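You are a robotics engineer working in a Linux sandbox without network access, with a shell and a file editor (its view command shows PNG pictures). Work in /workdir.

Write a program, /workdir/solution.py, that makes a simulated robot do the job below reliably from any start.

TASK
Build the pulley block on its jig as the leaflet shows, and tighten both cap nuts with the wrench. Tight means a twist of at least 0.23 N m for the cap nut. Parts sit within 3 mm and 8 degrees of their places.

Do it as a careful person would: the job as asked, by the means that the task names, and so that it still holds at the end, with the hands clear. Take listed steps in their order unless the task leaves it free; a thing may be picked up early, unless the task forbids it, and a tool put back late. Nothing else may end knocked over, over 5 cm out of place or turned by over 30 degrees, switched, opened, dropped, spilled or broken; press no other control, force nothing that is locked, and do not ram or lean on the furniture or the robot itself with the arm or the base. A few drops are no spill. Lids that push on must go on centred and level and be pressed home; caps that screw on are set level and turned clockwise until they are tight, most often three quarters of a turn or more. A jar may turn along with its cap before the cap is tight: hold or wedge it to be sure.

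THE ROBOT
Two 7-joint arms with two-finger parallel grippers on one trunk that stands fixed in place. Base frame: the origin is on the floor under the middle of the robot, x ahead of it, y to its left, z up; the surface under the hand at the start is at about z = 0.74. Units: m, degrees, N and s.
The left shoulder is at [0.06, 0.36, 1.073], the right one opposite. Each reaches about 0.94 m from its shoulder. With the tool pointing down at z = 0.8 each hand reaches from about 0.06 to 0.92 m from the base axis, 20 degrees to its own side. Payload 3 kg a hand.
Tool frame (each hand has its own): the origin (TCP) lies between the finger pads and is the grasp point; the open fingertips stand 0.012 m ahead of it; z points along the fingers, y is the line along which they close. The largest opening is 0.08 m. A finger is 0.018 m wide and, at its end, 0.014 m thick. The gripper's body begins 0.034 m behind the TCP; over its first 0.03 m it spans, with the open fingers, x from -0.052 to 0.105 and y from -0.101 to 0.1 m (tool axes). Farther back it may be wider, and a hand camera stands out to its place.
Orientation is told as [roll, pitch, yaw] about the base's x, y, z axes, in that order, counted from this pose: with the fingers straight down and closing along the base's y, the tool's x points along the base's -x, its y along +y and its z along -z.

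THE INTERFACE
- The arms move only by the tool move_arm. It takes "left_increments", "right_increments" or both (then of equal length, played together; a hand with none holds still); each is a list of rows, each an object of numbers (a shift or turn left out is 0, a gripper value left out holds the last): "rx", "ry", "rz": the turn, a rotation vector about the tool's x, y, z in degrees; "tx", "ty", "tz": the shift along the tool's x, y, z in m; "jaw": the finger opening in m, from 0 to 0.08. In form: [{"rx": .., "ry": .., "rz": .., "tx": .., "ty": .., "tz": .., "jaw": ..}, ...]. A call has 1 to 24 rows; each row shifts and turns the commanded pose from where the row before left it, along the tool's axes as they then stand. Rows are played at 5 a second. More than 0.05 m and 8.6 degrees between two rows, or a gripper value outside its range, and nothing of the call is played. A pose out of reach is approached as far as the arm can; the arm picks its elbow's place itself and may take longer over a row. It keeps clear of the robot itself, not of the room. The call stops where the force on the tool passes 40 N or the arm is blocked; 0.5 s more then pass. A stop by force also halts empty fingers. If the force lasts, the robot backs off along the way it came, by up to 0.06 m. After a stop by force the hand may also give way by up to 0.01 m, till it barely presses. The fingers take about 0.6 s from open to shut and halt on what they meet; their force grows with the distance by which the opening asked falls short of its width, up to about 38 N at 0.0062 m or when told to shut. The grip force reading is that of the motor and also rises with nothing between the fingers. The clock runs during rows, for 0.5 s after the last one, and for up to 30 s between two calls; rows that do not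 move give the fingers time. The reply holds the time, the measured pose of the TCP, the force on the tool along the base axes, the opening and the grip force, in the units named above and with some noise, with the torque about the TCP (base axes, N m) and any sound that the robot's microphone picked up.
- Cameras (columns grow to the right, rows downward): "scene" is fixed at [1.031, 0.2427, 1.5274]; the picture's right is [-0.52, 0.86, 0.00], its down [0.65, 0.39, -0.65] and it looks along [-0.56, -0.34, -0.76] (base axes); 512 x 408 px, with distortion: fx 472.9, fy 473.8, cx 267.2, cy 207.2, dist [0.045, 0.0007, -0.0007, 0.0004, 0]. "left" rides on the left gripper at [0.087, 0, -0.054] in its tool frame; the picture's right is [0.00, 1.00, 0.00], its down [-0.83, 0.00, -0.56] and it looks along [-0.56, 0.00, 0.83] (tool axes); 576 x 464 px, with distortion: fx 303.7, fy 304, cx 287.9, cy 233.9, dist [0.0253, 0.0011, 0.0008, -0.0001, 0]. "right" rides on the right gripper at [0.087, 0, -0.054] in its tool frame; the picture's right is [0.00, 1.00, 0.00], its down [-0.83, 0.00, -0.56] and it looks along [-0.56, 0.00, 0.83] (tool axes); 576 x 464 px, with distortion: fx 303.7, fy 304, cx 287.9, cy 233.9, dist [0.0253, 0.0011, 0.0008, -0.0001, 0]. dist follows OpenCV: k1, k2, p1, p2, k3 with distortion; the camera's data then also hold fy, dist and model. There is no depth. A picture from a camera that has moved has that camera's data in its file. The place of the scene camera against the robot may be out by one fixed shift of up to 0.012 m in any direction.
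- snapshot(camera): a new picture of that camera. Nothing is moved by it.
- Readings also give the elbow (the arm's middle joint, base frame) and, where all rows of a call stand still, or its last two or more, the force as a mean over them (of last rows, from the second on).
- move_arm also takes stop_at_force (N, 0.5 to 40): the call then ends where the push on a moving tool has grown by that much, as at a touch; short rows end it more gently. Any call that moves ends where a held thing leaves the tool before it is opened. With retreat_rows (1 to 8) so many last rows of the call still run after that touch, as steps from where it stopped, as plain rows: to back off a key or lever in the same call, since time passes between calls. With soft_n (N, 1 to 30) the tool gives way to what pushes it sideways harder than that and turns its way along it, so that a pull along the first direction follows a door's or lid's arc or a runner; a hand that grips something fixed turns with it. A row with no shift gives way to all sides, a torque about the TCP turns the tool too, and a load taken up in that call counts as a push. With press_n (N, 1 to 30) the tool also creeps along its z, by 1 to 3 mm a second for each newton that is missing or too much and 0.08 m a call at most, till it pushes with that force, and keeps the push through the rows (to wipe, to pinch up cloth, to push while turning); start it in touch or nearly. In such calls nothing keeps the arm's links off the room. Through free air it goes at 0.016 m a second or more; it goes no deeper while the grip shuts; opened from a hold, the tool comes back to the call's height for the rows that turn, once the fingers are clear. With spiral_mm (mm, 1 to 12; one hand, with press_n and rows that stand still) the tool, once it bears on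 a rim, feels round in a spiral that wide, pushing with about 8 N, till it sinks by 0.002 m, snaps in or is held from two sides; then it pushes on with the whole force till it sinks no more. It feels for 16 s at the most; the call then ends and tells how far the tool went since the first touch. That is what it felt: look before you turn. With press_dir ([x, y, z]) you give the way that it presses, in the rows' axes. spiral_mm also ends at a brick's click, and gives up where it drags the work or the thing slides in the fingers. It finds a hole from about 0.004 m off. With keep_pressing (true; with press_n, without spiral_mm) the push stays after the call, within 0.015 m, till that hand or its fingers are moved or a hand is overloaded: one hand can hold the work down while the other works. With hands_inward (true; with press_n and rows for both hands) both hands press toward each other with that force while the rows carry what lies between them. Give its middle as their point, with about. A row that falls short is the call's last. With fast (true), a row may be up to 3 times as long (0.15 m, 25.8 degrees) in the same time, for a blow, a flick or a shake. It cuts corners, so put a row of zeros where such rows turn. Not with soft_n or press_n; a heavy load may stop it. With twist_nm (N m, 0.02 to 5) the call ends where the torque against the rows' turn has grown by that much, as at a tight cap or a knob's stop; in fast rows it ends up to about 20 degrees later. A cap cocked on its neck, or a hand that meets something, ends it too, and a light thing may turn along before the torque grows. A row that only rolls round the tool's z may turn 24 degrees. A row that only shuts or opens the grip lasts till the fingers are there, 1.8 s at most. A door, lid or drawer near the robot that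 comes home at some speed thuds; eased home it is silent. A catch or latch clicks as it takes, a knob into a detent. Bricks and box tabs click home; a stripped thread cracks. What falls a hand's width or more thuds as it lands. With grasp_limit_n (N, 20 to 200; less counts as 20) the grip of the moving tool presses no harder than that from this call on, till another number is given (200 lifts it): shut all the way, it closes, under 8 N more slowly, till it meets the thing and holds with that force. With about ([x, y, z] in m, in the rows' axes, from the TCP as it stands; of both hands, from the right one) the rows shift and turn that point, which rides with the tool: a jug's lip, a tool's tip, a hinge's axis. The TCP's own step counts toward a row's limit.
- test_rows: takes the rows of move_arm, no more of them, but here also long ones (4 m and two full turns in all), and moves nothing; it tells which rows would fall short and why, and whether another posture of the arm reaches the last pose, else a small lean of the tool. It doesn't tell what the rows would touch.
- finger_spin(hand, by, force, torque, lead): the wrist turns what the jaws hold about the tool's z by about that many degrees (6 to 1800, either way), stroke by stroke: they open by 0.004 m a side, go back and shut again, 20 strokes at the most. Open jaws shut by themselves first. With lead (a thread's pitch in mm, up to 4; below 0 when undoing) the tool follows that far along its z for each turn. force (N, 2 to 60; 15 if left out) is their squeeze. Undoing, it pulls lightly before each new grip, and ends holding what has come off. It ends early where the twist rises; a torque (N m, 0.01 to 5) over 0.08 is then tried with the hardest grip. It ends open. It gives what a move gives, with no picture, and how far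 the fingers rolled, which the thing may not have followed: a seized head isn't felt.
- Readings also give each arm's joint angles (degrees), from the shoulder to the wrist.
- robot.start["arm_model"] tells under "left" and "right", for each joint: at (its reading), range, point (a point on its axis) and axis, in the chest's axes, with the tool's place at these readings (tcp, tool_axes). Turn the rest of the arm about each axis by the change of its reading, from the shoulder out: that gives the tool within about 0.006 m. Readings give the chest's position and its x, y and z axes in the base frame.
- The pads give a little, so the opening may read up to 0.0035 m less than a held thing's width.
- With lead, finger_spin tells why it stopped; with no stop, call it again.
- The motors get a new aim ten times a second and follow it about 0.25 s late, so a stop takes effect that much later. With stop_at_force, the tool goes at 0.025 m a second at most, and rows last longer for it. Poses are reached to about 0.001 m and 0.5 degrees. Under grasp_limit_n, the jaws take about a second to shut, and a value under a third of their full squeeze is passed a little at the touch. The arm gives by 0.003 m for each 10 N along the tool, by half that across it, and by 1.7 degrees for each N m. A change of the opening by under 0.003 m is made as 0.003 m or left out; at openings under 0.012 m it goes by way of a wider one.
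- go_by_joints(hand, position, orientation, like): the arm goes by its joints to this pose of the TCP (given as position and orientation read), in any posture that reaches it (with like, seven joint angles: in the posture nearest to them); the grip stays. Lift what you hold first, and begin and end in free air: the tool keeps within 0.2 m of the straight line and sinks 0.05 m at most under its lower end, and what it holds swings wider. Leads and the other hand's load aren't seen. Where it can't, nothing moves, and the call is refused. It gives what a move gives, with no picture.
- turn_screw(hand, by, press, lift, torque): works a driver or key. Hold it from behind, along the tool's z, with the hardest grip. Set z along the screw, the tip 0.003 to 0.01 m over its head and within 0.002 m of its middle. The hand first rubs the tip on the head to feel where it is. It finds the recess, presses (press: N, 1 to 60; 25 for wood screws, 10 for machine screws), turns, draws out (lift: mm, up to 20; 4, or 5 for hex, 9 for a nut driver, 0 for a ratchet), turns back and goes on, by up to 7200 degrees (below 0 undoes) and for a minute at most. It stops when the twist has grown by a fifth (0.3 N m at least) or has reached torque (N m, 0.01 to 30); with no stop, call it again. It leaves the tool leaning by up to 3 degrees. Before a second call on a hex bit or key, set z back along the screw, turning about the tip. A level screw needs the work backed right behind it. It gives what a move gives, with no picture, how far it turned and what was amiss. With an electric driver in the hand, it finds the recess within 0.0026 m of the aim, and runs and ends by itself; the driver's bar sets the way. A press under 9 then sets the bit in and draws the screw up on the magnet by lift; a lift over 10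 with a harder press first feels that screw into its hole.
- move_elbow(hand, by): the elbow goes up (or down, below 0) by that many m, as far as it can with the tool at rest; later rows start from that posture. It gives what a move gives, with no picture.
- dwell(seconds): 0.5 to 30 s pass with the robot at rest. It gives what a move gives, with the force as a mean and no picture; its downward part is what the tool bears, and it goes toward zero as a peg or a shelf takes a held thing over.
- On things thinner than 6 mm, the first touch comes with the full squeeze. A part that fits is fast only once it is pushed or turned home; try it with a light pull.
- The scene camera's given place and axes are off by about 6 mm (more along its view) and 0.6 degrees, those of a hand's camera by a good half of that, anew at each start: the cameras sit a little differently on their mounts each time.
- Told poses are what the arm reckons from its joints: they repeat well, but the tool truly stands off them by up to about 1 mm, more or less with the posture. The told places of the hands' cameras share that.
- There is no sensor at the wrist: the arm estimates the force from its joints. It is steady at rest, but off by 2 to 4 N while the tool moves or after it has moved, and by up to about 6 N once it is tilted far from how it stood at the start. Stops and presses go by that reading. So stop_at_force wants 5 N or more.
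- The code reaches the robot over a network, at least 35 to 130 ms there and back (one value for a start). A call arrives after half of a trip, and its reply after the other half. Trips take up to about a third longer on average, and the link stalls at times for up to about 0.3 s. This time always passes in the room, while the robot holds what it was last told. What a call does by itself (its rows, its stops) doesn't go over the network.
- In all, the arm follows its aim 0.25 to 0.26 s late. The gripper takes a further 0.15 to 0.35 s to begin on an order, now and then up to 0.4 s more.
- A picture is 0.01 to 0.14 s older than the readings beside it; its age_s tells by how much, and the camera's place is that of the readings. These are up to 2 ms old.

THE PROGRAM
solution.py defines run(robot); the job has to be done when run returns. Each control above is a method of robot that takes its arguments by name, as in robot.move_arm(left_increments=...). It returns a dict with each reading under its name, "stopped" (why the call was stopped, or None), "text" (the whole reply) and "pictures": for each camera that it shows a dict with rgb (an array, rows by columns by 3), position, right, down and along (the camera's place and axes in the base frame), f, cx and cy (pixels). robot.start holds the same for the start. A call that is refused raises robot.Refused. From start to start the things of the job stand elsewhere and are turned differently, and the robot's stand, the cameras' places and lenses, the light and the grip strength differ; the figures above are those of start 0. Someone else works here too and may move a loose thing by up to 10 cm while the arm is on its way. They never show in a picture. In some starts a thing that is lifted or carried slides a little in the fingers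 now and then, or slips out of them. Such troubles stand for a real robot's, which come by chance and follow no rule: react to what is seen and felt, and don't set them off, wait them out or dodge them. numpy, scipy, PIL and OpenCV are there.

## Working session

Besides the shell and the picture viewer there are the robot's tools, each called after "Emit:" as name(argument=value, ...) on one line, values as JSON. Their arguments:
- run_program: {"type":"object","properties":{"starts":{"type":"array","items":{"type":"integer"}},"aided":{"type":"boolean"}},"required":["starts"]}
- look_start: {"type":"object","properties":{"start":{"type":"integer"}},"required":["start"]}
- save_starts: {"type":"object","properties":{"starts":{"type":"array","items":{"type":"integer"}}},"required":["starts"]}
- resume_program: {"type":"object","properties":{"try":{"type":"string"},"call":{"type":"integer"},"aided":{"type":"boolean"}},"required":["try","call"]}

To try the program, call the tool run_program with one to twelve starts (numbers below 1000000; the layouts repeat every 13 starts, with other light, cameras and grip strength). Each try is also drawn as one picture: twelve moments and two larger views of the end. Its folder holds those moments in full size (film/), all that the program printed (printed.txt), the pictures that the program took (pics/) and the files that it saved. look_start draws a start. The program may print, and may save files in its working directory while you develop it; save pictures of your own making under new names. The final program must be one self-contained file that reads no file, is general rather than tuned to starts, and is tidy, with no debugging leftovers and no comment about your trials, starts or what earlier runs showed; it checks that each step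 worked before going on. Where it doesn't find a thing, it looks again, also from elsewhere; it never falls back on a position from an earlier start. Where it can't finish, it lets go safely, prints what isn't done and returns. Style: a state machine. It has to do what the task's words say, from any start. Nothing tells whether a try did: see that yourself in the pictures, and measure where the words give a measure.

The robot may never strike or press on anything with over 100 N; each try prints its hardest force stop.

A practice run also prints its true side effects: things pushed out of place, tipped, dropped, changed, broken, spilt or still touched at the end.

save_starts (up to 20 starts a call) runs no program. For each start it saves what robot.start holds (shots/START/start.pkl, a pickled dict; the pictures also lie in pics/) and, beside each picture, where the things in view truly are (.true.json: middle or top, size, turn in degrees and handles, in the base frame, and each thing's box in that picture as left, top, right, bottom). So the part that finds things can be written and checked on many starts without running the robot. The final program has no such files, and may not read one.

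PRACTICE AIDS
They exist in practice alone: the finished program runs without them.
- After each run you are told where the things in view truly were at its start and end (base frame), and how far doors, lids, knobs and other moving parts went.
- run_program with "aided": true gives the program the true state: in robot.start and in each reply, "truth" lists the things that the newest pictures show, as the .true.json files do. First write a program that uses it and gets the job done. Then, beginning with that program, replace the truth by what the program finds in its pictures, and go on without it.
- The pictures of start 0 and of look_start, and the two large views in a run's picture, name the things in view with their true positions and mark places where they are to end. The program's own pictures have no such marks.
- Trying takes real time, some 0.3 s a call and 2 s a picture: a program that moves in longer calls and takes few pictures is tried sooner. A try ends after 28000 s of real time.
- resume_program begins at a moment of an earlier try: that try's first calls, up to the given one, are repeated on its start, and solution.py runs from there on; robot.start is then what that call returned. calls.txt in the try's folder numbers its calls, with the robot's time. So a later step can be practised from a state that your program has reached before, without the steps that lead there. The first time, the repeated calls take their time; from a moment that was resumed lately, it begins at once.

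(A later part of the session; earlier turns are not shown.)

```bash
cd /workdir; cat src/c_vision.py src/d_finding.py
```

```text
# ---------------------------------------------------------------------------
# Pictures, and fitting shapes to their edges
# ---------------------------------------------------------------------------

SIGHT_STEPS = 0.7 * MM * 1.22 ** np.arange(27)


class View:
    """A picture and the pose of its camera."""

    def __init__(self, picture, camera, tool=None, opening=None):
        self.rgb = np.asarray(picture["rgb"], np.float32)
        self.smooth = cv2.GaussianBlur(self.rgb, (0, 0), 0.8)
        self.size = np.array(self.rgb.shape[1::-1])
        self.focal = np.array([picture["f"], picture.get("fy", picture["f"])], float)
        self.centre = np.array([picture["cx"], picture["cy"]], float)
        self.lens = np.array(picture.get("dist", np.zeros(5)), float)
        self.camera, self.tool, self.opening = camera, tool, opening

    def pixels(self, points):
        """Where points that are given in the camera's frame show."""
        flat = np.clip(points[..., :2] / np.maximum(points[..., 2:], 1e-3), -3, 3)
        x, y = flat[..., 0], flat[..., 1]
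        k1, k2, p1, p2, k3 = self.lens
        r2 = x * x + y * y
        gain = 1 + r2 * (k1 + r2 * (k2 + r2 * k3))
        bent = np.stack([x * gain + 2 * p1 * x * y + p2 * (r2 + 2 * x * x),
                         y * gain + 2 * p2 * x * y + p1 * (r2 + 2 * y * y)], -1)
        return bent * self.focal + self.centre

    def project(self, points):
        return self.pixels(apply(inverse(self.camera), points))

    def on_level(self, pixels, height):
        """The points at this height that show at these pixels."""
        flat = (np.asarray(pixels, float) - self.centre) / self.focal
        rays = np.concatenate([flat, np.ones_like(flat[..., :1])], -1)
        for _ in range(4):
            rays[..., :2] += flat - (self.pixels(rays) - self.centre) / self.focal
        rays = rays @ self.camera[:3, :3].T
        eye = self.camera[:3, 3]
        return eye + rays * ((height - eye[2]) / np.minimum(rays[..., 2:], -1e-3))

    def inside(self, pixels, border=3):
        return np.all((pixels > border) & (pixels < self.size - 1 - border), axis=-1)

    def fingers(self):
        return [] if self.tool is None else fingers_at(self.tool, self.opening)

    @cached_property
    def contrast(self):
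        """For each pixel, how the colour changes: the terms xx, xy, yy."""
        dx, dy = (cv2.Sobel(self.smooth, -1, *order) / 8 for order in ((1, 0), (0, 1)))
        return np.dstack([np.sum(a * b, -1) for a, b in ((dx, dx), (dx, dy), (dy, dy))])

    @cached_property
    def grain(self):
        """The change of colour per pixel that noise and wood grain make."""
        return float(np.sqrt(np.median(self.contrast[..., 0] + self.contrast[..., 2]))) + 0.3

    @cached_property
    def colours(self):
        """For each class of colour, how surely each pixel is of it; the wood is the reference."""
        logs = np.log(self.smooth + 10)
        tones = np.dstack([logs[..., 0] - logs[..., 1], logs[..., 2] - logs[..., 1], logs.mean(-1)])
        warmth = tones[..., 0] - tones[..., 1]
        woody = (warmth > 0.3) & (warmth < 0.85) & (tones[..., 0] < 0.35)
        red, blue, light = np.moveaxis(tones - np.median(tones[woody] if woody.any() else tones,
                                                         axis=0), -1, 0)
        wood = ramp(np.hypot(red, blue), 0.24, 0.12)
        plain = cv2.erode(np.float32(wood > 0.1), np.ones((3, 3)))
        near, far = (light - cv2.GaussianBlur(light * plain, (0, 0), blur)
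                     / (cv2.GaussianBlur(plain, (0, 0), blur) + 0.01) for blur in (7, 20))
        grey = ramp(blue - red, 0.13, 0.3) * ramp(blue - red, 1.1, 0.8)
        return {"wood": wood * ramp(far, -0.85, -0.55),
                "light wood": plain * ramp(near, 0.05, 0.2),
                "grey": grey,
                "pale": grey * ramp(far, -0.45, -0.2),
                "dark": ramp(blue - red, 0.05, 0.2) * ramp(far, -0.1, -0.4),
                "yellow": ramp(-blue, 0.1, 0.3) * ramp(red, 0.6, 0.45),
                "red": ramp(red, 0.35, 0.55)}

    def silhouette(self, bodies, grow=2):
        """A mask of where these bodies (shape, pose) show."""
        mask = np.zeros(self.rgb.shape[:2], np.uint8)
        for shape, pose in bodies:
            for corners in shape.corners:
                outline = cv2.convexHull(self.project(apply(pose, corners)).astype(np.int32))
                cv2.fillConvexPoly(mask, outline, 1)
        return cv2.dilate(mask, np.ones((2 * grow + 1,) * 2, np.uint8)) > 0


def ramp(values, zero, one):
    return np.clip((values - zero) / (one - zero), 0, 1).astype(np.float32)


def sample(image, pixels):
    count = pixels.size // 2
    rows = np.resize(pixels.astype(np.float32), (count // 1000 + 1, 1000, 2))
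    values = cv2.remap(image, rows, None, cv2.INTER_LINEAR, borderMode=cv2.BORDER_REPLICATE)
    return values.reshape(-1, *image.shape[2:])[:count].reshape(pixels.shape[:-1] + image.shape[2:])


def hidden(points, eye, bodies, depth=0.3 * MM):
    """Which points have one of the bodies (shape, pose) between them and the eye."""
    sight = points[:, None] + unit(eye - points)[:, None] * SIGHT_STEPS[:, None]
    covered = np.zeros(len(points), bool)
    for shape, pose in bodies:
        covered |= (shape.distance(apply(inverse(pose), sight), 2 * MM) < -depth).any(1)
    return covered


def visible_edges(view, shape, pose, screens=()):
    """Edge points in sight (shape's frame), their pixels and their normals in the picture."""
    eye = view.camera[:3, 3]
    points, ways = shape.edges(apply(inverse(pose), eye))
    placed = apply(pose, points)
    pixels = view.project(placed)
    runs = view.project(apply(pose, points + ways * MM)) - pixels
    keep = view.inside(pixels) & (np.linalg.norm(runs, axis=1) > 0.1)
    keep[keep] = ~hidden(placed[keep], eye, [(shape, pose)])
    keep[keep] = ~hidden(placed[keep], eye, screens, depth=0.0)
    return points[keep], pixels[keep], unit(runs[keep, ::-1] * [1, -1])


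def scan(view, shape, poses, screens=()):
    """How well the shape's edges lie on the picture's, at each of some similar poses."""
    points, _, normals = visible_edges(view, shape, poses[len(poses) // 2], screens)
    if len(points) < 8:
        return np.zeros(len(poses))
    skip = len(points) // 120 + 1
    points, (x, y) = points[::skip], normals[::skip].T.astype(np.float32)
    pixels = view.pixels(apply((inverse(view.camera) @ poses).astype(np.float32),
                               points.astype(np.float32)))
    xx, xy, yy = np.moveaxis(sample(view.contrast, pixels), -1, 0)
    across = np.maximum(xx * x * x + 2 * xy * x * y + yy * y * y, 0)
    excess = np.maximum(np.sqrt(across) - np.sqrt(np.maximum(xx + yy - across, 0)), 0)
    return np.mean(excess / (excess + 2 * view.grain), axis=1)


def nearest_edges(view, pixels, normals, span):
    """For each pixel: how far along its normal the picture has an edge, and how clear that is."""
    steps = np.arange(-span - 1.5, span + 1.6, 0.5)
    lines = pixels[:, None] + normals[:, None] * steps[:, None]
    beside = normals[:, None, ::-1] * [1.2, -1.2]
    colours = sum(sample(view.smooth, lines + k * beside) for k in (-1, 0, 1)) / 3
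    change = np.linalg.norm(colours[:, 2:] - colours[:, :-2], axis=-1)
    before, middle, after = change[:, :-2], change[:, 1:-1], change[:, 2:]
    clear = middle ** 2 / (middle ** 2 + (3 * view.grain) ** 2)
    merit = np.sqrt(middle) * clear * np.exp(-0.5 * (steps[2:-2] / (0.6 * span)) ** 2)
    merit *= (middle >= before) & (middle >= after)
    best = np.arange(len(pixels)), merit.argmax(1)
    bend = np.maximum(2 * middle[best] - before[best] - after[best], 1e-6)
    offsets = steps[2:-2][best[1]] + np.clip(0.25 * (after[best] - before[best]) / bend, -0.5, 0.5)
    return offsets, clear[best] * (merit[best] > 0)


def fit(arrange, spread, spans=(6, 4, 3, 2, 2)):
    """Finds the parameters with which shapes lie on the edges of pictures.

    arrange(parameters) lists (view, camera, shape, pose, screens); spread tells how far each
    parameter may be from zero. Returns the parameters and the share of edges that were found.
    """
    spread = np.asarray(spread, float)
    free = np.flatnonzero(spread)
    values, share = np.zeros(len(spread)), 0.0
    for span in spans:
        found = []
        for view, camera, shape, pose, screens in arrange(values):
            view.camera = camera
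            points, pixels, normals = visible_edges(view, shape, pose, screens)
            offsets, clear = (nearest_edges(view, pixels, normals, span) if len(points)
                              else np.zeros((2, 0)))
            found.append((points, normals, np.sum(pixels * normals, 1) + offsets, clear))
        clear = np.concatenate([entry[3] for entry in found])
        if len(clear) < 8:
            return values, 0.0

        def misses(trial):
            return np.concatenate([
                np.sum(view.pixels(apply(inverse(camera) @ pose, points)) * normals, 1) - aims
                for (view, camera, _, pose, _), (points, normals, aims, _)
                in zip(arrange(trial), found)])

        miss = misses(values)
        slopes = np.stack([(misses(values + 0.01 * row) - miss) / 0.01
                           for row in np.diag(spread)[free]], 1)
        step = np.zeros(len(free))
        for width in (span, span / 2, span / 3, span / 3):
            weights = clear / (1 + ((miss + slopes @ step) / width) ** 2) ** 2
            step = -np.linalg.solve(slopes.T * weights @ slopes + np.eye(len(free)),
                                    slopes.T @ (weights * miss) + values[free] / spread[free])
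        values[free] += step * spread[free]
        share = float(np.mean(clear * np.exp(-0.5 * (miss + slopes @ step) ** 2)))
    return values, share


def locate(views, shape, pose, search, spread, axes=np.eye(3), screens=(), liking=0.0):
    """Finds a shape near a pose: first on a grid that reaches as far as `search`, then finely.

    Both `search` and `spread` are a shift and a turn about the shape's middle, in these axes;
    `liking` favours the given pose. Returns the pose and the share of the edges that were found.
    """
    middle = np.mean(shape.bounds, axis=0)
    frame = pose_of(axes, apply(pose, middle))
    rest = inverse(frame) @ pose
    screens = [[*view.fingers(), *screens] for view in views]
    if np.any(search):
        gap = 2 * min(np.linalg.norm(view.camera[:3, 3] - frame[:3, 3]) / view.focal[0]
                      for view in views)
        angle = min(np.degrees(1.3 * gap / np.linalg.norm(shape.hull - middle, axis=1).max()), 6)
        steps = grid_of(search, [gap] * 3 + [angle] * 3)
        poses = frame @ steps_as_poses(steps)
        scores = sum(scan(view, shape, poses @ rest, cover) for view, cover in zip(views, screens))
        scores = scores * (1 - liking * np.linalg.norm(steps / np.add(search, 1e-9), axis=1))
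        frame = poses[np.argmax(scores)]
    step, share = fit(lambda step: [(view, view.camera, shape, nudged(frame, step) @ rest, cover)
                                    for view, cover in zip(views, screens)], spread, (4, 3, 2, 2))
    return nudged(frame, step) @ rest, share


# ---------------------------------------------------------------------------
# Finding things on the table
# ---------------------------------------------------------------------------

AREA = np.array([[0.1, -0.7], [1.25, 0.6]])     # the corners of the region that is mapped
MOSAIC_CELL = 2 * MM
SMALL = 25 * MM         # a small part extends less than this from its middle


def round_kernel(across):
    return cv2.getStructuringElement(cv2.MORPH_ELLIPSE, (across, across))


def value_at(grid, points, cell=MOSAIC_CELL):
    """What a map holds under these points."""
    cells = ((points[..., :2] - AREA[0].astype(np.float32)) / cell + 0.5).astype(np.int32)
    return grid[np.clip(cells[..., 1], 0, grid.shape[0] - 1),
                np.clip(cells[..., 0], 0, grid.shape[1] - 1)]


def in_frame(frame, grid):
    """The x and y of a level grid's cells in another frame."""
    x, y = np.moveaxis((grid - frame[:2, 3]) @ frame[:2, :2], -1, 0)
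    return x, y


class Mosaic:
    """Several views laid over each other, as a map of the table."""

    GRID = np.float32(np.dstack(np.meshgrid(*(np.arange(*ends, MOSAIC_CELL) for ends in AREA.T))))

    def __init__(self, views, screens=()):
        self.views, self.screens, self.layouts = views, [], {}
        self.clear = [np.float32(~view.silhouette(view.fingers())) for view in views]
        self.cover(screens)

    def cover(self, bodies):
        """Leaves out what these bodies hide."""
        self.screens += bodies
        for view, clear in zip(self.views, self.clear):
            clear[view.silhouette(bodies)] = 0

    def layout(self, level):
        """For each view, where it shows the cells at this level, and how much it counts."""
        if level not in self.layouts:
            points = np.dstack([self.GRID, np.full_like(self.GRID[..., 0], TABLE + level)])
            self.layouts[level] = []
            for view in self.views:
                seen = apply(inverse(view.camera).astype(np.float32), points)
                pixels = view.pixels(seen).astype(np.float32)
                self.layouts[level].append((pixels, view.inside(pixels) / np.sum(seen ** 2, -1) ** 2))
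        return self.layouts[level]

    def map(self, colour, level, unseen=0.0):
        total, weights = 1e-3 * unseen, 1e-3
        for view, clear, (pixels, weight) in zip(self.views, self.clear, self.layout(level)):
            weight = weight * sample(clear, pixels)
            total, weights = total + weight * sample(view.colours[colour], pixels), weights + weight
        return total / weights

    def bare(self, places, level):
        """For places at a level: whether any view sees past them to the wood."""
        points = np.concatenate([places, np.full_like(places[..., :1], TABLE + level)], -1)
        past = False
        for view, clear in zip(self.views, self.clear):
            pixels = view.project(points)
            wood = cv2.erode(view.colours["wood"] * clear, np.ones((3, 3)))
            past = past | (view.inside(pixels) & (sample(wood, pixels) > 0.7))
        return past

    def matches(self, shape, rest, colour, level, yaws, allowed=1.0, least=0.3, most=6, alone=False):
        """The likeliest poses (and their scores) of a shape of one colour that rests so.

        The shape has to stand out from what is around it; if it is alone, that is wood.
        """
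        inner = self.map(colour, level)
        maps = inner, 1 - self.map("wood", level, unseen=1.0) if alone else inner
        stencils = footprint(shape, rest)
        half = len(stencils[0]) // 2
        best, best_yaw = np.zeros((2, *inner.shape))
        for yaw in yaws:
            turning = cv2.getRotationMatrix2D((half, half), -float(yaw), 1)
            inside, around = (cv2.filter2D(layer, -1, cv2.warpAffine(stencil, turning, stencil.shape))
                              for layer, stencil in zip(maps, stencils))
            score = (inside - around) * allowed
            best_yaw[score > best] = yaw
            best = np.maximum(best, score)
        found = []
        while len(found) < most and best.max() > least:
            cell = np.unravel_index(best.argmax(), best.shape)
            pose = shift(*self.GRID[cell], TABLE) @ turn(z=best_yaw[cell]) @ rest
            found.append((pose, float(best[cell])))
            cv2.circle(best, (int(cell[1]), int(cell[0])), max(int(half * 0.8), 7), 0, -1)
        return found

    def views_of(self, shape, pose, count=3):
        """The nearest views that show most of a shape."""
        points = apply(pose, shape.hull[::len(shape.hull) // 40 + 1])
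        merits = []
        for view, clear in zip(self.views, self.clear):
            pixels = view.project(points)
            shown = np.mean(view.inside(pixels) * sample(clear, pixels))
            merits.append(shown ** 3 / np.linalg.norm(view.camera[:3, 3] - points.mean(0)))
        order = np.argsort(merits)[::-1][:count]
        return [self.views[k] for k in order if merits[k] >= 0.4 * merits[order[0]]]


def footprint(shape, rest):
    """Two stencils: what a resting shape covers, and a band around that."""
    points = apply(rest, shape.hull)
    half = int(np.linalg.norm(points[:, :2], axis=1).max() / MOSAIC_CELL) + 6
    x, y = np.meshgrid(*[np.arange(-half, half + 1) * MOSAIC_CELL] * 2)
    gaps = np.min([shape.distance(apply(inverse(rest), np.dstack([x, y, np.full_like(x, z)])))
                   for z in np.linspace(points[:, 2].min(), points[:, 2].max(), 9)[1:-1]], axis=0)
    return [np.float32(mask / mask.sum()) for mask in (gaps < 0, (gaps > 3 * MM) & (gaps < 9 * MM))]


def level_search(reach, angle):
    return [reach, reach, 0, 0, 0, angle]


def about_middle(shape, pose, yaw):
    """The pose turned about the vertical through the shape's middle."""
    middle = apply(pose, np.mean(shape.bounds, axis=0))
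    return shift(*middle) @ turn(z=yaw) @ shift(*-middle) @ pose


def labels_in_front(view, jig):
    """The jig's pose, or the one half a turn from it: whichever puts the labels where they show."""
    spots = np.array([[x, -38, 8.5] for x in (-54, -44, -28, -18, 18, 28, 44, 54)]) * MM
    return max((jig, jig @ turn(z=180)),
               key=lambda pose: sample(view.smooth, view.project(apply(pose, spots))).mean())


def find_jig(views):
    """The jig's pose, roughly: a yellow plate with a base, labels and studs. Or None."""
    found = []
    for view in views:
        for seed, _ in Mosaic([view]).matches(PLATE, EYE, "yellow", 24 * MM, range(0, 180, 8),
                                              least=0.2, most=3):
            pose, share = locate([view], JIG, seed, level_search(9 * MM, 8), level_search(3 * MM, 3))
            found.append((labels_in_front(view, pose), share))
    pose, share = max(found, key=lambda entry: entry[1], default=(None, 0))
    return pose if share > 0.52 else None


def find_leaflet(mosaic, jig):
    """The pose of the leaflet, a pale sheet whose foot runs behind the jig. Or None."""
    x, y = in_frame(jig, mosaic.GRID)
    behind = (np.hypot(x, y) < 0.27) & (y > 0.03)
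    yaws = heading(jig[:, 0]) + np.arange(-40, 41, 2)
    for seed, _ in mosaic.matches(LEAFLET_FOOT, EYE, "grey", 6 * MM, yaws, behind, 0.15, most=1):
        return locate(mosaic.views, LEAFLET, seed, [0, 8 * MM, 0, 0, 0, 1.5], level_search(4 * MM, 1),
                      seed[:3, :3], mosaic.screens)[0]
    return None


def calibrate(views, jig):
    """Finds how the camera sits on the hand, and the jig, from views of the jig and the fingers.

    Returns the mount, the jig's pose and the share of the edges that were found.
    """
    marks = [finger_marks(view.opening) for view in views]
    shifts = steps_as_poses(grid_of([7 * MM, 7 * MM, 15 * MM, 0, 0, 0], [0.8 * MM] * 2 + [MM] * 4))
    scores = 0
    for view, mark in zip(views, marks):
        view.camera = view.tool @ CAMERA_MOUNT
        scores = scores + scan(view, mark, view.camera @ shifts @ inverse(CAMERA_MOUNT))
    mount = CAMERA_MOUNT @ inverse(shifts[np.argmax(scores)])
    for view in views:
        view.camera = view.tool @ mount
    jig = locate(views[:2], JIG, jig, level_search(22 * MM, 5), level_search(3 * MM, 3))[0]
    jig = labels_in_front(views[0], jig)

    def arrange(values):
        cameras = [view.tool @ nudged(mount, values[:6]) for view in views]
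        return ([(view, camera, JIG, nudged(jig, values[6:12]), view.fingers())
                 for view, camera in zip(views, cameras)]
                + [(view, camera, mark, view.tool @ shift(*values[12:]), ())
                   for view, camera, mark in zip(views, cameras, marks)])

    values, share = fit(arrange, [2 * MM] * 3 + [0.5] * 3 + level_search(2 * MM, 2) + [0.5 * MM] * 3)
    return nudged(mount, values[:6]), nudged(jig, values[6:12]), share


def find_table(mosaic, jig):
    """A mask of the table top: it ends where the wood ends, in front of the jig and to its sides."""
    x, y = in_frame(jig, mosaic.GRID)
    wood = mosaic.map("wood", 0.0, unseen=-1.0)

    def up_to_edge(along, band):
        counted = band & (wood > -0.01) & (along > 0)
        bins = np.rint(along[counted] / (4 * MM)).astype(int)
        shares = np.r_[np.bincount(bins, wood[counted]) / (np.bincount(bins) + 1e-6), 0]
        return along < (28 + np.argmax(shares[30:] < 0.25)) * 4 * MM

    front = up_to_edge(-y, abs(x) < 0.3)
    return front & up_to_edge(x, front & (y < 0.05)) & up_to_edge(-x, front & (y < 0.05))


def refine(views, kind, pose, screens, reach, angle):
    """Fits a part that rests near this pose. Returns its pose and the share of its edges found."""
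    turns = 0 if kind.period == 0 and tilt_of(pose) < 45 else 1
    return locate(views, kind.shape, pose, level_search(reach, angle * turns),
                  [3 * MM, 3 * MM, *kind.play, 4 * turns], turn(z=heading(pose[:, 0]))[:3, :3], screens)


def colouring(views, kind, pose, screens):
    """How much of a part's outline its colour fills, and how much wood is around it, at best."""
    shares = [(0.0, 0.0)]
    for view in views:
        free = ~view.silhouette([*screens, *view.fingers()])
        inner, near, far = (view.silhouette([(kind.shape, pose)], grow) for grow in (0, 3, 7))
        if (inner & free).any() and (far & ~near & free).any():
            shares.append((view.colours[kind.colour][inner & free].mean(),
                           view.colours["wood"][far & ~near & free].mean()))
    return np.max(shares, axis=0)


def best_fit(views, kind, pose, screens, reach):
    """Like refine(), for a part of which only the outline is known so far."""
    yaws = range(0, 360, 30) if kind is nut else (0, 180) if kind is wrench else (0,)
    starts = [shift(z=rise) @ about_middle(kind.shape, pose, yaw)
              for yaw in yaws for rise in (0, *kind.rises)]
    angle = 15 if kind.reach < SMALL else 5
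    return max((refine(views, kind, start, screens, reach, angle) for start in starts),
               key=lambda entry: entry[1])


def sightings(mosaic, kind, allowed, count):
    """The parts of a kind that the mosaic shows, the clearest first."""
    found = []
    for rest in kind.rests:
        rest = shift(*-Part(kind, rest).middle[:2]) @ rest
        yaws = np.arange(0, 360 if kind.period == 360 else 180,
                         min(np.degrees(6 * MM / kind.reach), 30)) if kind.shows_yaw(rest) else [0]
        for seed, score in mosaic.matches(kind.shape, rest, kind.colour, kind.level, yaws, allowed,
                                          most=count + (3 if kind.reach < SMALL else 1), alone=True):
            views = mosaic.views_of(kind.shape, seed)
            pose, share = best_fit(views, kind, seed, mosaic.screens, 9 * MM)
            fill, wood = colouring(views, kind, pose, mosaic.screens)
            part = Part(kind, pose)
            if share > kind.share and fill > 0.3 and wood > 0.6 and value_at(allowed, part.middle):
                found.append((share + score / 2 + wood, part))
    return [part for _, part in sorted(found, key=lambda entry: -entry[0])]


def find_parts(mosaic, kinds, allowed):
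    """Looks for one part for each of these kinds, and covers in the mosaic those it finds."""
    parts = []
    for kind in filter(kinds.count, KINDS):
        if kind.reach < SMALL:
            bulky = np.uint8(mosaic.map("wood", 8 * MM, unseen=1.0) < 0.5)
            allowed = allowed & (cv2.dilate(cv2.erode(bulky, np.ones((17, 17))), np.ones((21, 21))) == 0)
        chosen = []
        for part in sightings(mosaic, kind, allowed, kinds.count(kind)):
            if all(np.linalg.norm(part.middle - other.middle) > 0.018 for other in parts + chosen):
                chosen.append(part)
        chosen = chosen[:kinds.count(kind)]
        mosaic.cover([part.body for part in chosen])
        parts += chosen
    return parts


def strange_heights(mosaic, allowed, unknown):
    """A map of the heights of what the mosaic shows and has not covered.

    What the views cannot see over, and ground that is unknown, is taken to slope up like a leaflet.
    """
    strange = allowed & (mosaic.map("wood", 0.0, unseen=1.0) < 0.4) & ~mosaic.bare(mosaic.GRID, 0.0)
    strange = cv2.morphologyEx(np.uint8(strange), cv2.MORPH_OPEN, round_kernel(5)) > 0
    heights = np.zeros(strange.shape, np.float32)
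    for level in np.arange(6, 61, 6) * MM:
        heights[strange] = level
        strange[strange] = ~mosaic.bare(mosaic.GRID[strange], level)
    inward = cv2.distanceTransform(np.uint8(strange | unknown), cv2.DIST_L2, 5) * MOSAIC_CELL
    return np.maximum(cv2.dilate(heights, round_kernel(3)),
                      np.minimum(LEAFLET_SLOPE * inward, LEAFLET_TOP))


def leaflet_heights(leaflet, margin, mosaic=None):
    """A map of the leaflet's slope. It goes on to both sides, except where the table is bare."""
    x, y = in_frame(leaflet, Mosaic.GRID)
    heights = (y > -margin) * np.minimum(6 * MM + LEAFLET_SLOPE * (y + margin), LEAFLET_TOP)
    if mosaic is not None:
        columns = np.arange(-0.7, 0.7, MOSAIC_CELL)
        strip = np.dstack(np.meshgrid(columns, np.arange(0, 0.05, MOSAIC_CELL)))
        bare = mosaic.bare(strip @ leaflet[:2, :2].T + leaflet[:2, 3], 0.0).mean(0) > 0.8
        heights *= np.interp(x, columns, ~ndimage.binary_erosion(bare, iterations=2)) > 0
    return heights.astype(np.float32)
```

```bash
cd /workdir; cat src/e_arm.py src/f_bench.py dev/hook.py dev/e10.py dev/lib.py; cat /tmp/t.py
```

```text
# ---------------------------------------------------------------------------
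# The arms
# ---------------------------------------------------------------------------

CAMERA_MOUNT = pose_of(np.array([[0, -0.82708, -0.56208], [1, 0, 0], [0, -0.56208, 0.82708]]),
                       (0.0875, 0, -0.054))
WIDE_OPEN = 0.08
TOUCH_N = 6.5
CRUISE = 45 * MM        # the least height at which anything is moved across the table
ROWS_PER_CALL = 24
LINK_RADIUS = 0.075
AROUND_LINK = unit(np.array([way for way in itertools.product((-1, 0, 1), (-1, 0, 1), (-1, 0))
                             if any(way)], float)) * LINK_RADIUS


class Hindered(Exception):
    """A move ended early: the hand met something, or lost what it held."""


def told_camera(picture):
    axes = np.column_stack([picture["right"], picture["down"], picture["along"]])
    return pose_of(Rotation.from_matrix(axes).as_matrix(), picture["position"])


def lean_and_yaw(tools):
    """Splits the turn of tool poses into a yaw and a lean (a level rotation vector) after it."""
    ahead = tools[:, :3, 2]
    lean = unit(np.cross(-UP, ahead)) * np.degrees(np.arccos(np.clip(-ahead[:, 2:], -1, 1)))
    back = Rotation.from_rotvec(-lean, degrees=True).apply(-tools[:, :3, 0])
    return lean, np.degrees(np.arctan2(back[:, 1], back[:, 0]))


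def paced(poses, pace=0.035):
    """Poses, one a row, that follow a path, speeding up and slowing down softly."""
    steps = np.array([step_between(*pair) for pair in zip(poses, poses[1:])])
    efforts = np.maximum(np.linalg.norm(steps[:, :3], axis=1) / pace,
                         np.linalg.norm(steps[:, 3:], axis=1) / 8) + 1e-9
    ends = np.cumsum(efforts)
    for count in itertools.count(1):
        speeds = np.minimum(np.minimum(np.arange(count) + 1, count - np.arange(count)) / 4, 1)
        if speeds.sum() >= ends[-1]:
            break
    marks = np.cumsum(speeds) / speeds.sum() * ends[-1]
    index = np.minimum(np.searchsorted(ends, marks), len(steps) - 1)
    shares = 1 - (ends[index] - marks) / efforts[index]
    return [nudged(poses[k], steps[k] * share) for k, share in zip(index, shares)]


class Chain:
    """An arm's joints, for telling which poses it reaches with its elbow up."""

    def __init__(self, model, chest):
        self.at, self.range = np.array(model["at"]), np.array(model["range"])
        self.points = apply(chest, model["point"])
        self.axes = unit(np.array(model["axis"]) @ chest[:3, :3].T)
        self.tool = chest @ pose_of(np.array(model["tool_axes"]).T, model["tcp"])

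    def forward(self, angles):
        """The tool's poses, and a point and the axis of every joint."""
        poses, points, axes = np.tile(EYE, (len(angles), 1, 1)), [], []
        for point, axis, change in zip(self.points, self.axes, (angles - self.at).T):
            points.append(poses[:, :3, :3] @ point + poses[:, :3, 3])
            axes.append(poses[:, :3, :3] @ axis)
            joint = steps_as_poses(np.c_[np.zeros((len(angles), 3)), np.outer(change, axis)])
            joint[:, :3, 3] = point - joint[:, :3, :3] @ point
            poses = poses @ joint
        return poses @ self.tool, np.stack(points, 1), np.stack(axes, 1)

    def bearing(self, tools):
        way = tools[:, :2, 3] - self.points[0, :2]
        return np.degrees(np.arctan2(way[:, 1], way[:, 0]))

    def wrist_roll(self, tools):
        """About where the last joint stands at these poses."""
        middle = self.range[6].mean()
        return middle + wrap(self.bearing(tools) - lean_and_yaw(tools)[1] - middle)

    def solve(self, tools):
        """For each pose: how awkward it is (inf out of reach), and the elbow and the wrist."""
        angles = np.tile([0.0, 25, 0, 110, 0, 45, 0], (len(tools), 1))
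        angles[:, 0], angles[:, 6] = self.bearing(tools), self.wrist_roll(tools)
        guess, free = angles[:, 6].copy(), [0, 1, 3, 4, 5, 6]
        for _ in range(12):
            poses, points, axes = self.forward(angles)
            turns = Rotation.from_matrix(tools[:, :3, :3] @ poses[:, :3, :3].transpose(0, 2, 1))
            miss = np.c_[tools[:, :3, 3] - poses[:, :3, 3], 0.2 * turns.as_rotvec()]
            slopes = np.dstack([np.cross(axes, poses[:, None, :3, 3] - points), 0.2 * axes])[:, free]
            step = np.linalg.solve(slopes @ slopes.transpose(0, 2, 1) + 2e-4 * np.eye(6),
                                   slopes @ miss[..., None])[..., 0]
            angles[:, free] += np.degrees(step / np.maximum(1, 2 * abs(step).max(1))[:, None])
            angles[:, 3] = np.maximum(angles[:, 3], self.range[3, 0])
        room = np.minimum(angles - self.range[:, 0], self.range[:, 1] - angles).min(1)
        room = np.minimum(room, np.minimum(guess - self.range[6, 0], self.range[6, 1] - guess))
        cost = (np.maximum(35 - room, 0) / 20) ** 2
        cost[(room < 10) | (np.linalg.norm(miss, axis=1) > MM)] = np.inf
        return cost, points[:, 3], points[:, 5]


class Arm:
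    """One arm with its hand and camera."""

    def __init__(self, robot, side, readings):
        self.robot, self.side, self.readings = robot, side, readings
        chest = pose_of(np.array(readings["chest axes"]).T, readings["chest position"])
        self.chain = Chain(readings["arm_model"][side], chest)
        self.home = shift(0.27, 0.5 if side == "left" else -0.5, 1.15) @ DOWN
        self.aim = self.tool
        self.mount = CAMERA_MOUNT
        self.jig = None     # the jig's pose as this arm reckons it

    def read(self, name):
        return self.readings[f"{self.side}_{name}"]

    @property
    def tool(self):
        axes = Rotation.from_euler("xyz", self.read("orientation"), degrees=True).as_matrix()
        return pose_of(axes, self.read("position")) @ DOWN

    @property
    def opening(self):
        return self.read("width")

    def call(self, control, **arguments):
        """Uses a control of the robot and returns why it stopped, if it did."""
        self.readings.update(getattr(self.robot, control)(**arguments))
        return self.readings["stopped"]

    def play(self, rows, **options):
        for first in range(0, len(rows), ROWS_PER_CALL):
            part = {f"{self.side}_increments": rows[first:first + ROWS_PER_CALL]}
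            if self.call("move_arm", **part, **options):
                self.aim = self.tool
                return False
        return True

    def follow(self, poses, jaw=None, jaw_row=0, rest=2, **options):
        """Takes the tool through these poses, one a row. False if it was stopped on the way."""
        steps = [step_between(first, second) for first, second in zip([self.aim, *poses], poses)]
        rows = [dict(zip(("tx", "ty", "tz", "rx", "ry", "rz"), map(float, step))) for step in steps]
        if jaw is not None:
            rows[jaw_row]["jaw"] = float(min(jaw, WIDE_OPEN))
        self.aim = poses[-1]
        return self.play(rows + [{} for _ in range(rest)], **options)

    def slide(self, goal, pace=8 * MM, **options):
        """A short, straight move."""
        step = step_between(self.aim, goal)
        count = int(max(np.linalg.norm(step[:3]) / pace, np.linalg.norm(step[3:]) / 3)) + 1
        return self.follow([nudged(self.aim, step * k / count) for k in range(1, count + 1)],
                           **options)

    def feel(self, goal, pace=2.5 * MM):
        """A straight move that ends at a touch. Returns how far short of the goal it ended."""
        self.slide(goal, pace, stop_at_force=TOUCH_N)
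        return float(self.tool[2, 3] - goal[2, 3])

    def settle(self, goal, within=0.35 * MM):
        """Goes to a pose near by, and makes up for the friction in the joints."""
        self.slide(goal, rest=3)
        for _ in range(3):
            miss = step_between(self.tool, goal)
            if np.linalg.norm(miss[:3]) < within and np.linalg.norm(miss[3:]) < 0.5:
                break
            self.aim = self.tool
            self.slide(goal, rest=3)

    def route(self, goal):
        """Closely spaced poses on the direct way to the goal, within the wrist's range."""
        ends = np.array([self.aim, goal])
        leans, yaws = lean_and_yaw(ends)
        likely = self.chain.bearing(ends) - [self.read("joint angles")[6],
                                             self.chain.wrist_roll(ends)[1]]
        yaws = likely + wrap(yaws - likely)
        count = int(max(apart(*ends) / (8 * MM), abs(yaws[1] - yaws[0]) / 3,
                        np.linalg.norm(leans[1] - leans[0]) / 3)) + 2
        turns = np.zeros((count, 6))
        turns[:, 5] = np.linspace(*yaws, count)
        moves = np.c_[np.linspace(*ends[:, :3, 3], count), np.linspace(*leans, count)]
        return steps_as_poses(moves) @ steps_as_poses(turns) @ DOWN

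    def travel(self, goal, relief, load=np.zeros((0, 3)), jaw=None):
        """Goes up, across and down to the goal, keeping the hand and its load over everything."""
        poses = self.route(goal)
        points = np.vstack([hand_points(self.opening, self.opening if jaw is None else jaw), load])
        lowest = apply(poses, points)[..., 2].min(1)
        needed = np.maximum(relief.lift(poses, points, roomy=True) + 8 * MM,
                            TABLE + CRUISE - lowest)
        count = np.arange(len(poses))
        ahead = np.maximum(abs(count - count[:, None]) - 2, 0) * 6 * MM
        poses[:, 2, 3] += np.maximum((needed - ahead).max(1), 0)
        legs = [self.aim, poses[0]], poses, [poses[-1], goal]
        rising, *others = map(paced, legs)
        if not self.follow(rising + sum(others, []), jaw, len(rising)):
            raise Hindered(self.readings["stopped"])
        self.raise_elbow()

    def raise_elbow(self):
        """Brings the elbow back up where it has wandered to one side."""
        cost, elbow, _ = self.chain.solve(self.aim[None])
        if np.isfinite(cost[0]) and elbow[0, 2] - self.read("elbow")[2] > 0.03:
            self.call("move_elbow", hand=self.side, by=float(elbow[0, 2] - self.read("elbow")[2]))

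    def set_jaw(self, opening):
        self.play([{"jaw": float(min(opening, WIDE_OPEN))}, {}, {}])

    def look(self):
        picture = self.robot.snapshot(camera=self.side)["pictures"][self.side]
        axes = told_camera(picture)[:3, :3] @ CAMERA_MOUNT[:3, :3].T
        tool = pose_of(Rotation.from_matrix(axes).as_matrix(), self.read("position"))
        return View(picture, tool @ self.mount, tool, self.opening)


# ---------------------------------------------------------------------------
# What stands where
# ---------------------------------------------------------------------------

class Relief:
    """The heights of everything on the table, for keeping the hands clear of it."""

    def __init__(self, ground, bodies):
        heights = np.zeros_like(ground)
        solids = [apply(pose, corners) for shape, pose in bodies for corners in shape.corners]
        for points in sorted(solids, key=lambda points: points[:, 2].max()):
            outline = cv2.convexHull(np.rint((points[:, :2] - AREA[0]) / MM).astype(np.int32))
            cv2.fillConvexPoly(heights, outline, float(points[:, 2].max() - TABLE))
        heights = np.maximum(heights, ground)
        self.tight, self.roomy = (
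            TABLE + cv2.dilate(heights + (heights > 0) * np.float32(over),
                               cv2.getStructuringElement(cv2.MORPH_ELLIPSE, (across, across)))
            for over, across in ((1.5 * MM, 3), (6 * MM, 15)))

    def under(self, points, roomy=False):
        """How far each point lies under the top of what stands there."""
        heights = self.roomy if roomy else self.tight
        cells = ((points[..., :2] - AREA[0].astype(np.float32)) / MM + 0.5).astype(np.int32)
        return heights[np.clip(cells[..., 1], 0, len(heights) - 1),
                       np.clip(cells[..., 0], 0, heights.shape[1] - 1)] - points[..., 2]

    def lift(self, tools, points, roomy=False):
        """How far each pose has to be raised so that all these points of the hand are clear."""
        placed = apply(tools.astype(np.float32), points.astype(np.float32))
        return self.under(placed, roomy).max(1).astype(float)


def leaflet_ground(leaflet, margin):
    """The heights of the leaflet on its stand."""
    grid = level_grid(MM)
    x, y, _ = np.moveaxis(apply(inverse(leaflet), np.dstack([grid, grid[..., 0] * 0])), -1, 0)
    covered = (abs(x) < 0.21 + margin) & (y > -margin - 2 * MM) & (y < 0.2 + margin)
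    return (covered * np.clip(6 * MM + 1.72 * (y + margin), 6 * MM, 0.27)).astype(np.float32)


def awkwardness(arm, tools, relief):
    """How hard the arm finds each pose: inf if it is out of reach or a link would hit something."""
    cost, elbows, wrists = arm.chain.solve(tools)
    spine = np.stack([wrists + share * (elbows - wrists) for share in (0, 0.2, 0.4, 0.7)], 1)
    links = (spine[:, :, None] + AROUND_LINK).reshape(len(tools), -1, 3)
    return np.where(relief.under(links, roomy=True).max(1) > 0, np.inf, cost)


def viewpoint(arm, target, distance, relief, yaw, pitch):
    """The pose from which an arm best sees a point, and its cost.

    The wishes are a yaw, counted from the arm's bearing, and a pitch that steepens the view.
    """
    bearing = arm.chain.bearing(shift(*target)[None])[0]
    options = np.array(list(itertools.product(range(-75, 181, 15), (-30, -15, 0, 15, 30))))
    back = inverse(CAMERA_MOUNT @ turn(x=5) @ shift(z=distance))[:3, 3]
    tools = np.array([turn(z=bearing + a) @ DOWN @ turn(y=b) for a, b in options])
    tools[:, :3, 3] = target + tools[:, :3, :3] @ (CAMERA_MOUNT @ turn(x=5))[:3, :3] @ back
    cost = awkwardness(arm, tools, relief) + abs(options - [yaw, pitch]) @ [1 / 40, 1 / 20]
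    cost[relief.lift(tools, hand_points(WIDE_OPEN), roomy=True) > -15 * MM] = np.inf
    return tools[np.argmin(cost)], cost.min()


# ---- dev hook ----
import pickle as _pk, time as _tm, traceback as _tb
_log = open('log.txt', 'w'); _n = [0]; _tag = ['']
def LOG(*a):
    with np.printoptions(precision=4, suppress=True, linewidth=200):
        print(*[round(x, 4) if isinstance(x, float) else x for x in a], file=_log, flush=True)
def P6(T):
    return '(%.1f %.1f %.1f y%.1f t%.1f)' % (*(T[:3, 3] * 1000 - [0, 0, 740]), heading(T[:, 0]), tilt_of(T))
_View_init = View.__init__
def _vinit(self, picture, camera, tool=None, opening=None):
    _View_init(self, picture, camera, tool, opening); self.n = _n[0]
    p = {k: v for k, v in picture.items() if k != 'rgb'}
    p['png'] = cv2.imencode('.png', np.asarray(picture['rgb']))[1]
    _pk.dump(dict(pic=p, camera=camera, tool=tool, opening=opening, tag=_tag[0], truth=_truth[0]), open('v%03d.pkl' % _n[0], 'wb')); _n[0] += 1
View.__init__ = _vinit
_truth = [None]
class _Robot:
    def __init__(s, r): s._r = r
    def __getattr__(s, k): return getattr(s._r, k)
    def snapshot(s, **kw):
        r = s._r.snapshot(**kw); _truth[0] = r.get('truth'); return r
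def run(robot):
    robot=_Robot(robot)
    readings=dict(robot.start); arms=[Arm(robot,s,readings) for s in ('left','right')]
    for arm in arms:
        up=shift(z=arm.home[2,3]-arm.aim[2,3])@arm.aim
        arm.follow(paced([arm.aim,up])+paced([up,arm.home]))
    pic=robot.snapshot(camera='scene')['pictures']['scene']; v=View(pic,told_camera(pic))
    jig=find_jig([v]); leaflet=find_leaflet([v],jig); LOG(P6(jig),P6(leaflet))
    relief=Relief(leaflet_ground(leaflet,0.025),[(JIG,jig)])
    for arm in arms:
        views=[]; _tag[0]='cal '+arm.side
        for yaw,jaw in ((-45,0.08),(5,0.055),(55,0.035),(105,0.08)):
            T,c=viewpoint(arm,apply(jig,[0,0,0.03]),0.19,relief,yaw,0); LOG(arm.side,P6(T),c)
            arm.travel(T,relief,jaw=jaw); arm.call('dwell',seconds=0.5); views.append(arm.look()); LOG(arm.read('joint angles'),arm.read('elbow'))
        arm.mount,arm.jig,sh=calibrate(views,jig); LOG('cal',step_between(CAMERA_MOUNT,arm.mount)*[1e3,1e3,1e3,1,1,1],P6(arm.jig),sh); jig=arm.jig
        if arm is arms[0]: arm.travel(arm.home,relief)
    _tag[0]='survey'
    for x,y in ((.3,-.02),(.12,-.02),(-.06,-.02),(-.24,-.02),(-.24,-.19),(-.06,-.19),(.12,-.19),(.3,-.19)):
        opts=[(viewpoint(a,apply(jig,[x,y,0]),0.27,relief,10,15),a) for a in arms]
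        (T,c),a=min(opts,key=lambda o:o[0][1]+2.0*(o[1] is not arm))
        if a is not arm: arm.travel(arm.home,relief); arm=a
        LOG(arm.side,P6(T),c)
        arm.travel(T,relief); arm.call('dwell',seconds=0.5); arm.look(); LOG(arm.read('joint angles'),arm.read('elbow'))
    _pk.dump(dict(jig=jig,leaflet=leaflet),open('state.pkl','wb'))
"""Loads the source parts for offline work."""
import glob, pickle, json, sys, time
for _f in sorted(glob.glob('/workdir/src/[a-y]_*.py')):
    exec(compile(open(_f).read(), _f, 'exec'))
def read_tool(rd,h):
    return pose_of(Rotation.from_euler('xyz',rd[h+'_orientation'],degrees=True).as_matrix()@np.diag([-1.,1,-1]), rd[h+'_position'])
def overlay(view, bodies, f=3, box=None, screens=None, pad=25):
    px=[visible_edges(view,s,p,view.fingers() if screens is None else screens)[1] for s,p in bodies]
    allp=np.vstack(px)
    if box is None:
        if not len(allp): return np.zeros((10,10,3),np.uint8)
        lo=np.maximum(allp.min(0)-pad,0).astype(int); hi=np.minimum(allp.max(0)+pad,view.size).astype(int)
    else: lo,hi=np.array(box[:2]),np.array(box[2:])
    im=cv2.resize(view.rgb[lo[1]:hi[1],lo[0]:hi[0]].astype(np.uint8),None,fx=f,fy=f,interpolation=cv2.INTER_CUBIC)
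    cols=[(0,255,0),(0,255,255),(255,0,255),(255,255,255),(60,120,255)]
    for k,p in enumerate(px):
        for q in p: cv2.circle(im,tuple(np.round(((q-lo+0.5)*f-0.5)*16).astype(int).tolist()),int(16*(1.0 if f>=2 else 0.6)),cols[k%5],-1,cv2.LINE_AA,4)
    return im[::-1,::-1]
def sheet(ims, path='/tmp/b.png', W=1700):
    rows=[];cur=[];w=0
    for im in ims:
        im=im[:,:W]
        if w+im.shape[1]>W: rows.append(cur);cur=[];w=0
        cur.append(im);w+=im.shape[1]
    rows.append(cur); out=[]
    for r in rows:
        h=max(i.shape[0] for i in r); o=np.zeros((h,W,3),np.uint8);x=0
        for i in r: o[:i.shape[0],x:x+i.shape[1]]=i; x+=i.shape[1]
        out.append(o)
    cv2.imwrite(path,np.vstack(out)[:,:,::-1])
NOMINAL = pose_of(np.column_stack([[0,1,0],[-0.82708,0,-0.56208],[-0.56208,0,0.82708]]), (0.0875,0,-0.054))
def load_run4(mount):
    import re
    V=[]
    for l in open('/workdir/runs/004_start0/printed.txt'):
        m=re.match(r'v(\d+) \S+ (\[.*?\]) (\[.*?\])',l)
        if m:
            p=pickle.load(open('/workdir/runs/004_start0/v%02d.pkl'%int(m[1]),'rb'))['pic']
            tool=pose_of(told_camera(p)[:3,:3]@NOMINAL[:3,:3].T, eval(m[2]))
            V.append(View(p,tool@mount,tool,0.08))
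    return V
np.set_printoptions(precision=4,suppress=True,linewidth=160)
def topdown(v,x0,x1,y0,y1,z,res=0.25e-3,T=EYE,grid=0.01):
    xs=np.arange(x0,x1,res); ys=np.arange(y1,y0,-res)
    P=np.stack([*np.meshgrid(xs,ys),np.full((len(ys),len(xs)),z)],-1)
    im=cv2.remap(v.rgb,v.project(apply(T,P)).astype(np.float32),None,cv2.INTER_CUBIC).clip(0,255).astype(np.uint8)
    if grid:
        for x in np.arange(np.ceil(x0/grid)*grid,x1,grid):
            for y in np.arange(np.ceil(y0/grid)*grid,y1,grid):
                c=(int(round((x-x0)/res)),int(round((y1-y)/res))); cv2.circle(im,c,1,(0,255,0),-1)
            cv2.putText(im,'%d'%round(x*1000),(int((x-x0)/res)-10,10),0,0.33,(0,255,255))
        for y in np.arange(np.ceil(y0/grid)*grid,y1,grid): cv2.putText(im,'%d'%round(y*1000),(0,int((y1-y)/res)+3),0,0.33,(0,255,255))
    return im
from scipy.optimize import least_squares
def fit_shape(build, p0, sig, V, spans=(6,4,3,2,2), verbose=True):
    """build(p dict) -> (list of (shape,pose), mount or None)"""
    names=list(p0); x=np.array([p0[k] for k in names],float); x0=x.copy(); sg=np.array([sig.get(k,sig.get('*',1.0)) for k in names])
    def allpts(x):
        bodies,mount=build(dict(zip(names,x))); out=[]
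        for v,eye in zip(V,eyes):
            cam=v.camera if mount is None else v.tool@mount
            for s,p in bodies:
                p=p(v) if callable(p) else p
                pts,ways=s.edges(apply(inverse(p),eye)); out.append((v,cam,s,p,pts,ways))
        return out
    for span in spans:
        bodies,mount=build(dict(zip(names,x)))
        if mount is not None:
            for v in V: v.camera=v.tool@mount
        eyes=[v.camera[:3,3].copy() for v in V]
        meas=[]
        for v,cam,s,p,pts,ways in allpts(x):
            P=apply(p,pts); px=v.project(P); runs=v.project(apply(p,pts+ways*MM))-px
            keep=v.inside(px)&(np.linalg.norm(runs,axis=1)>0.1)
            others=[(s2,p2(v) if callable(p2) else p2) for s2,p2 in bodies]
            keep[keep]=~hidden(P[keep],cam[:3,3],others+([] if callable(bodies[0][1]) else v.fingers()))
            if not keep.any(): meas.append((keep,np.zeros((0,2)),np.zeros(0),np.zeros(0))); continue
            n=unit(runs[keep,::-1]*[1,-1]); off,cl=nearest_edges(v,px[keep],n,span)
            meas.append((keep,n,(px[keep]*n).sum(1)+off,cl))
        def res(x):
            r=[]
            for (v,cam,s,p,pts,ways),(k,n,a,c) in zip(allpts(x),meas):
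                r.append((v.pixels(apply(inverse(cam)@p,pts[k]))*n).sum(1)-a if len(k)==len(pts) else np.full(len(a),np.nan))
            return np.concatenate(r)
        r=res(x); cl=np.concatenate([m[3] for m in meas]); J=[]
        for i in range(len(x)):
            e=np.zeros(len(x)); e[i]=1e-4
            d=(res(x+e)-r)/1e-4
            if not np.isfinite(d).all() or abs(d).max()>100: d=(r-res(x-e))/1e-4
            J.append(np.where(np.isfinite(d)&(abs(d)<100),d,0))
        J=np.array(J).T; st=np.zeros(len(x))
        for wd in (span,span/2,span/3,span/4):
            w=cl/(1+((r+J@st)/wd)**2)**2
            H=J.T*w@J+np.diag(1/sg**2)
            st=-np.linalg.solve(H,J.T@(w*r)+(x-x0)/sg**2)
        x=x+st
    if verbose: print({k:round(float(a),2) for k,a in zip(names,x)}, 'share %.2f'%np.mean(cl*np.exp(-.5*(r+J@st)**2)), 'rms %.2f'%np.sqrt((w*(r+J@st)**2).sum()/w.sum()))
    return dict(zip(names,x))
def load_view(f,mount=NOMINAL):
    d=pickle.load(open(f,'rb')); p=d['pic']; h=d['hand']
    tool=pose_of(told_camera(p)[:3,:3]@NOMINAL[:3,:3].T, d['rd'][h+'_position'])
    return View(p,tool@mount,tool,d['rd'][h+'_width'])

def colour_image(v):
    c=v.colours; im=np.zeros_like(v.rgb)
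    for k,col in (('wood',(60,40,0)),('grey',(90,90,160)),('pale',(255,255,255)),('dark',(0,200,255)),('yellow',(255,220,0)),('red',(255,0,0))):
        im=im*(1-c[k][...,None])+c[k][...,None]*np.array(col)
    return im.astype(np.uint8)

def load_v(f):
    d=pickle.load(open(f,'rb')); p=dict(d['pic']); p['rgb']=cv2.imdecode(p.pop('png'),1)
    v=View(p,d['camera'],d['tool'],d['opening']); v.tag=d['tag']; v.truth=d['truth']; v.picture=p; return v
def survey_dir(s): return glob.glob('/workdir/runs/01[23]_start%d'%s)[0]
def load_survey(s):
    d=survey_dir(s); V=[load_v(f) for f in sorted(glob.glob(d+'/v*.pkl'))]
    st=pickle.load(open(d+'/state.pkl','rb')) if s!=11 else dict(jig=shift(.7807,-.111,.74)@turn(z=-89.9),leaflet=shift(.902,-.186,.74)@turn(z=-85.8))
    return V,st
def truth_of(V):
    T={}
    for v in V:
        for t in v.truth or []: T[(t['name'],)+tuple(np.round(t['centre'],3))]=t
    return list(T.values())
def P6(T):
    return '(%.1f %.1f %.1f y%.1f t%.1f)' % (*(T[:3, 3] * 1000 - [0, 0, 740]), heading(T[:, 0]), tilt_of(T))
exec(open('/workdir/dev/lib.py').read())
KEY={plate:'plate',wrench:'wrench',hook:'hook',sheave:'sheave',disc:'disc',sleeve:'sleeve',collar:'collar',nut:'nut'}
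for s in map(int,sys.argv[1:]):
    V,st=load_survey(s); S=[v for v in V if v.tag=='survey']; T=truth_of(V); t0=time.time()
    jig=st['jig']; m=Mosaic(S,[(JIG,jig)])
    lf=find_leaflet(m,jig)
    top=find_table(m,jig); lx,ly=in_frame(lf,m.GRID); ok=top&(ly<0)&(np.hypot(m.GRID[...,0]-.06,abs(m.GRID[...,1])-.36)<.97)
    parts=find_parts(m,[plate,wrench,hook,sheave,sheave,disc,sleeve,collar,collar,nut,nut],ok); o=[]
    for p in parts:
        d,t=min([(np.linalg.norm(p.middle[:2]-t['centre'][:2]),t) for t in T if KEY[p.kind] in t['name']]+[(9,None)],key=lambda e:e[0])
        if d>.003 or p.kind is nut or (tilt_of(p.pose)>30): o.append('%s d%.0f t%.0f y%.0f'%(p.kind.name,d*1e3,tilt_of(p.pose),wrap(heading(p.pose[:,2])-t['yaw'])))
    lh=leaflet_heights(lf,2*MM,m); unk=(sum(w for _,w in m.layout(0.0))==0)&(in_frame(jig,m.GRID)[1]>.1); g=np.maximum(strange_heights(m,top&(leaflet_heights(lf,6*MM,m)==0),unk&(lh==0)),lh); lw=m.map('light wood',.01)
    pickle.dump(dict(jig=jig,leaflet=lf,top=top,ground=g,light=lw,parts=[(p.kind.name,p.pose) for p in parts]),open('/tmp/bench%d.pkl'%s,'wb'))
    if s==4: x,y=in_frame(jig,m.GRID); w=m.map('wood',0.0,-1.0); print([round(float(w[(abs(x-a)<.004)&(y>-.25)&(y<.05)].mean()),2) for a in np.arange(.39,.49,.01)])
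    print(s,len(parts),'%.0fs'%(time.time()-t0),o)
```

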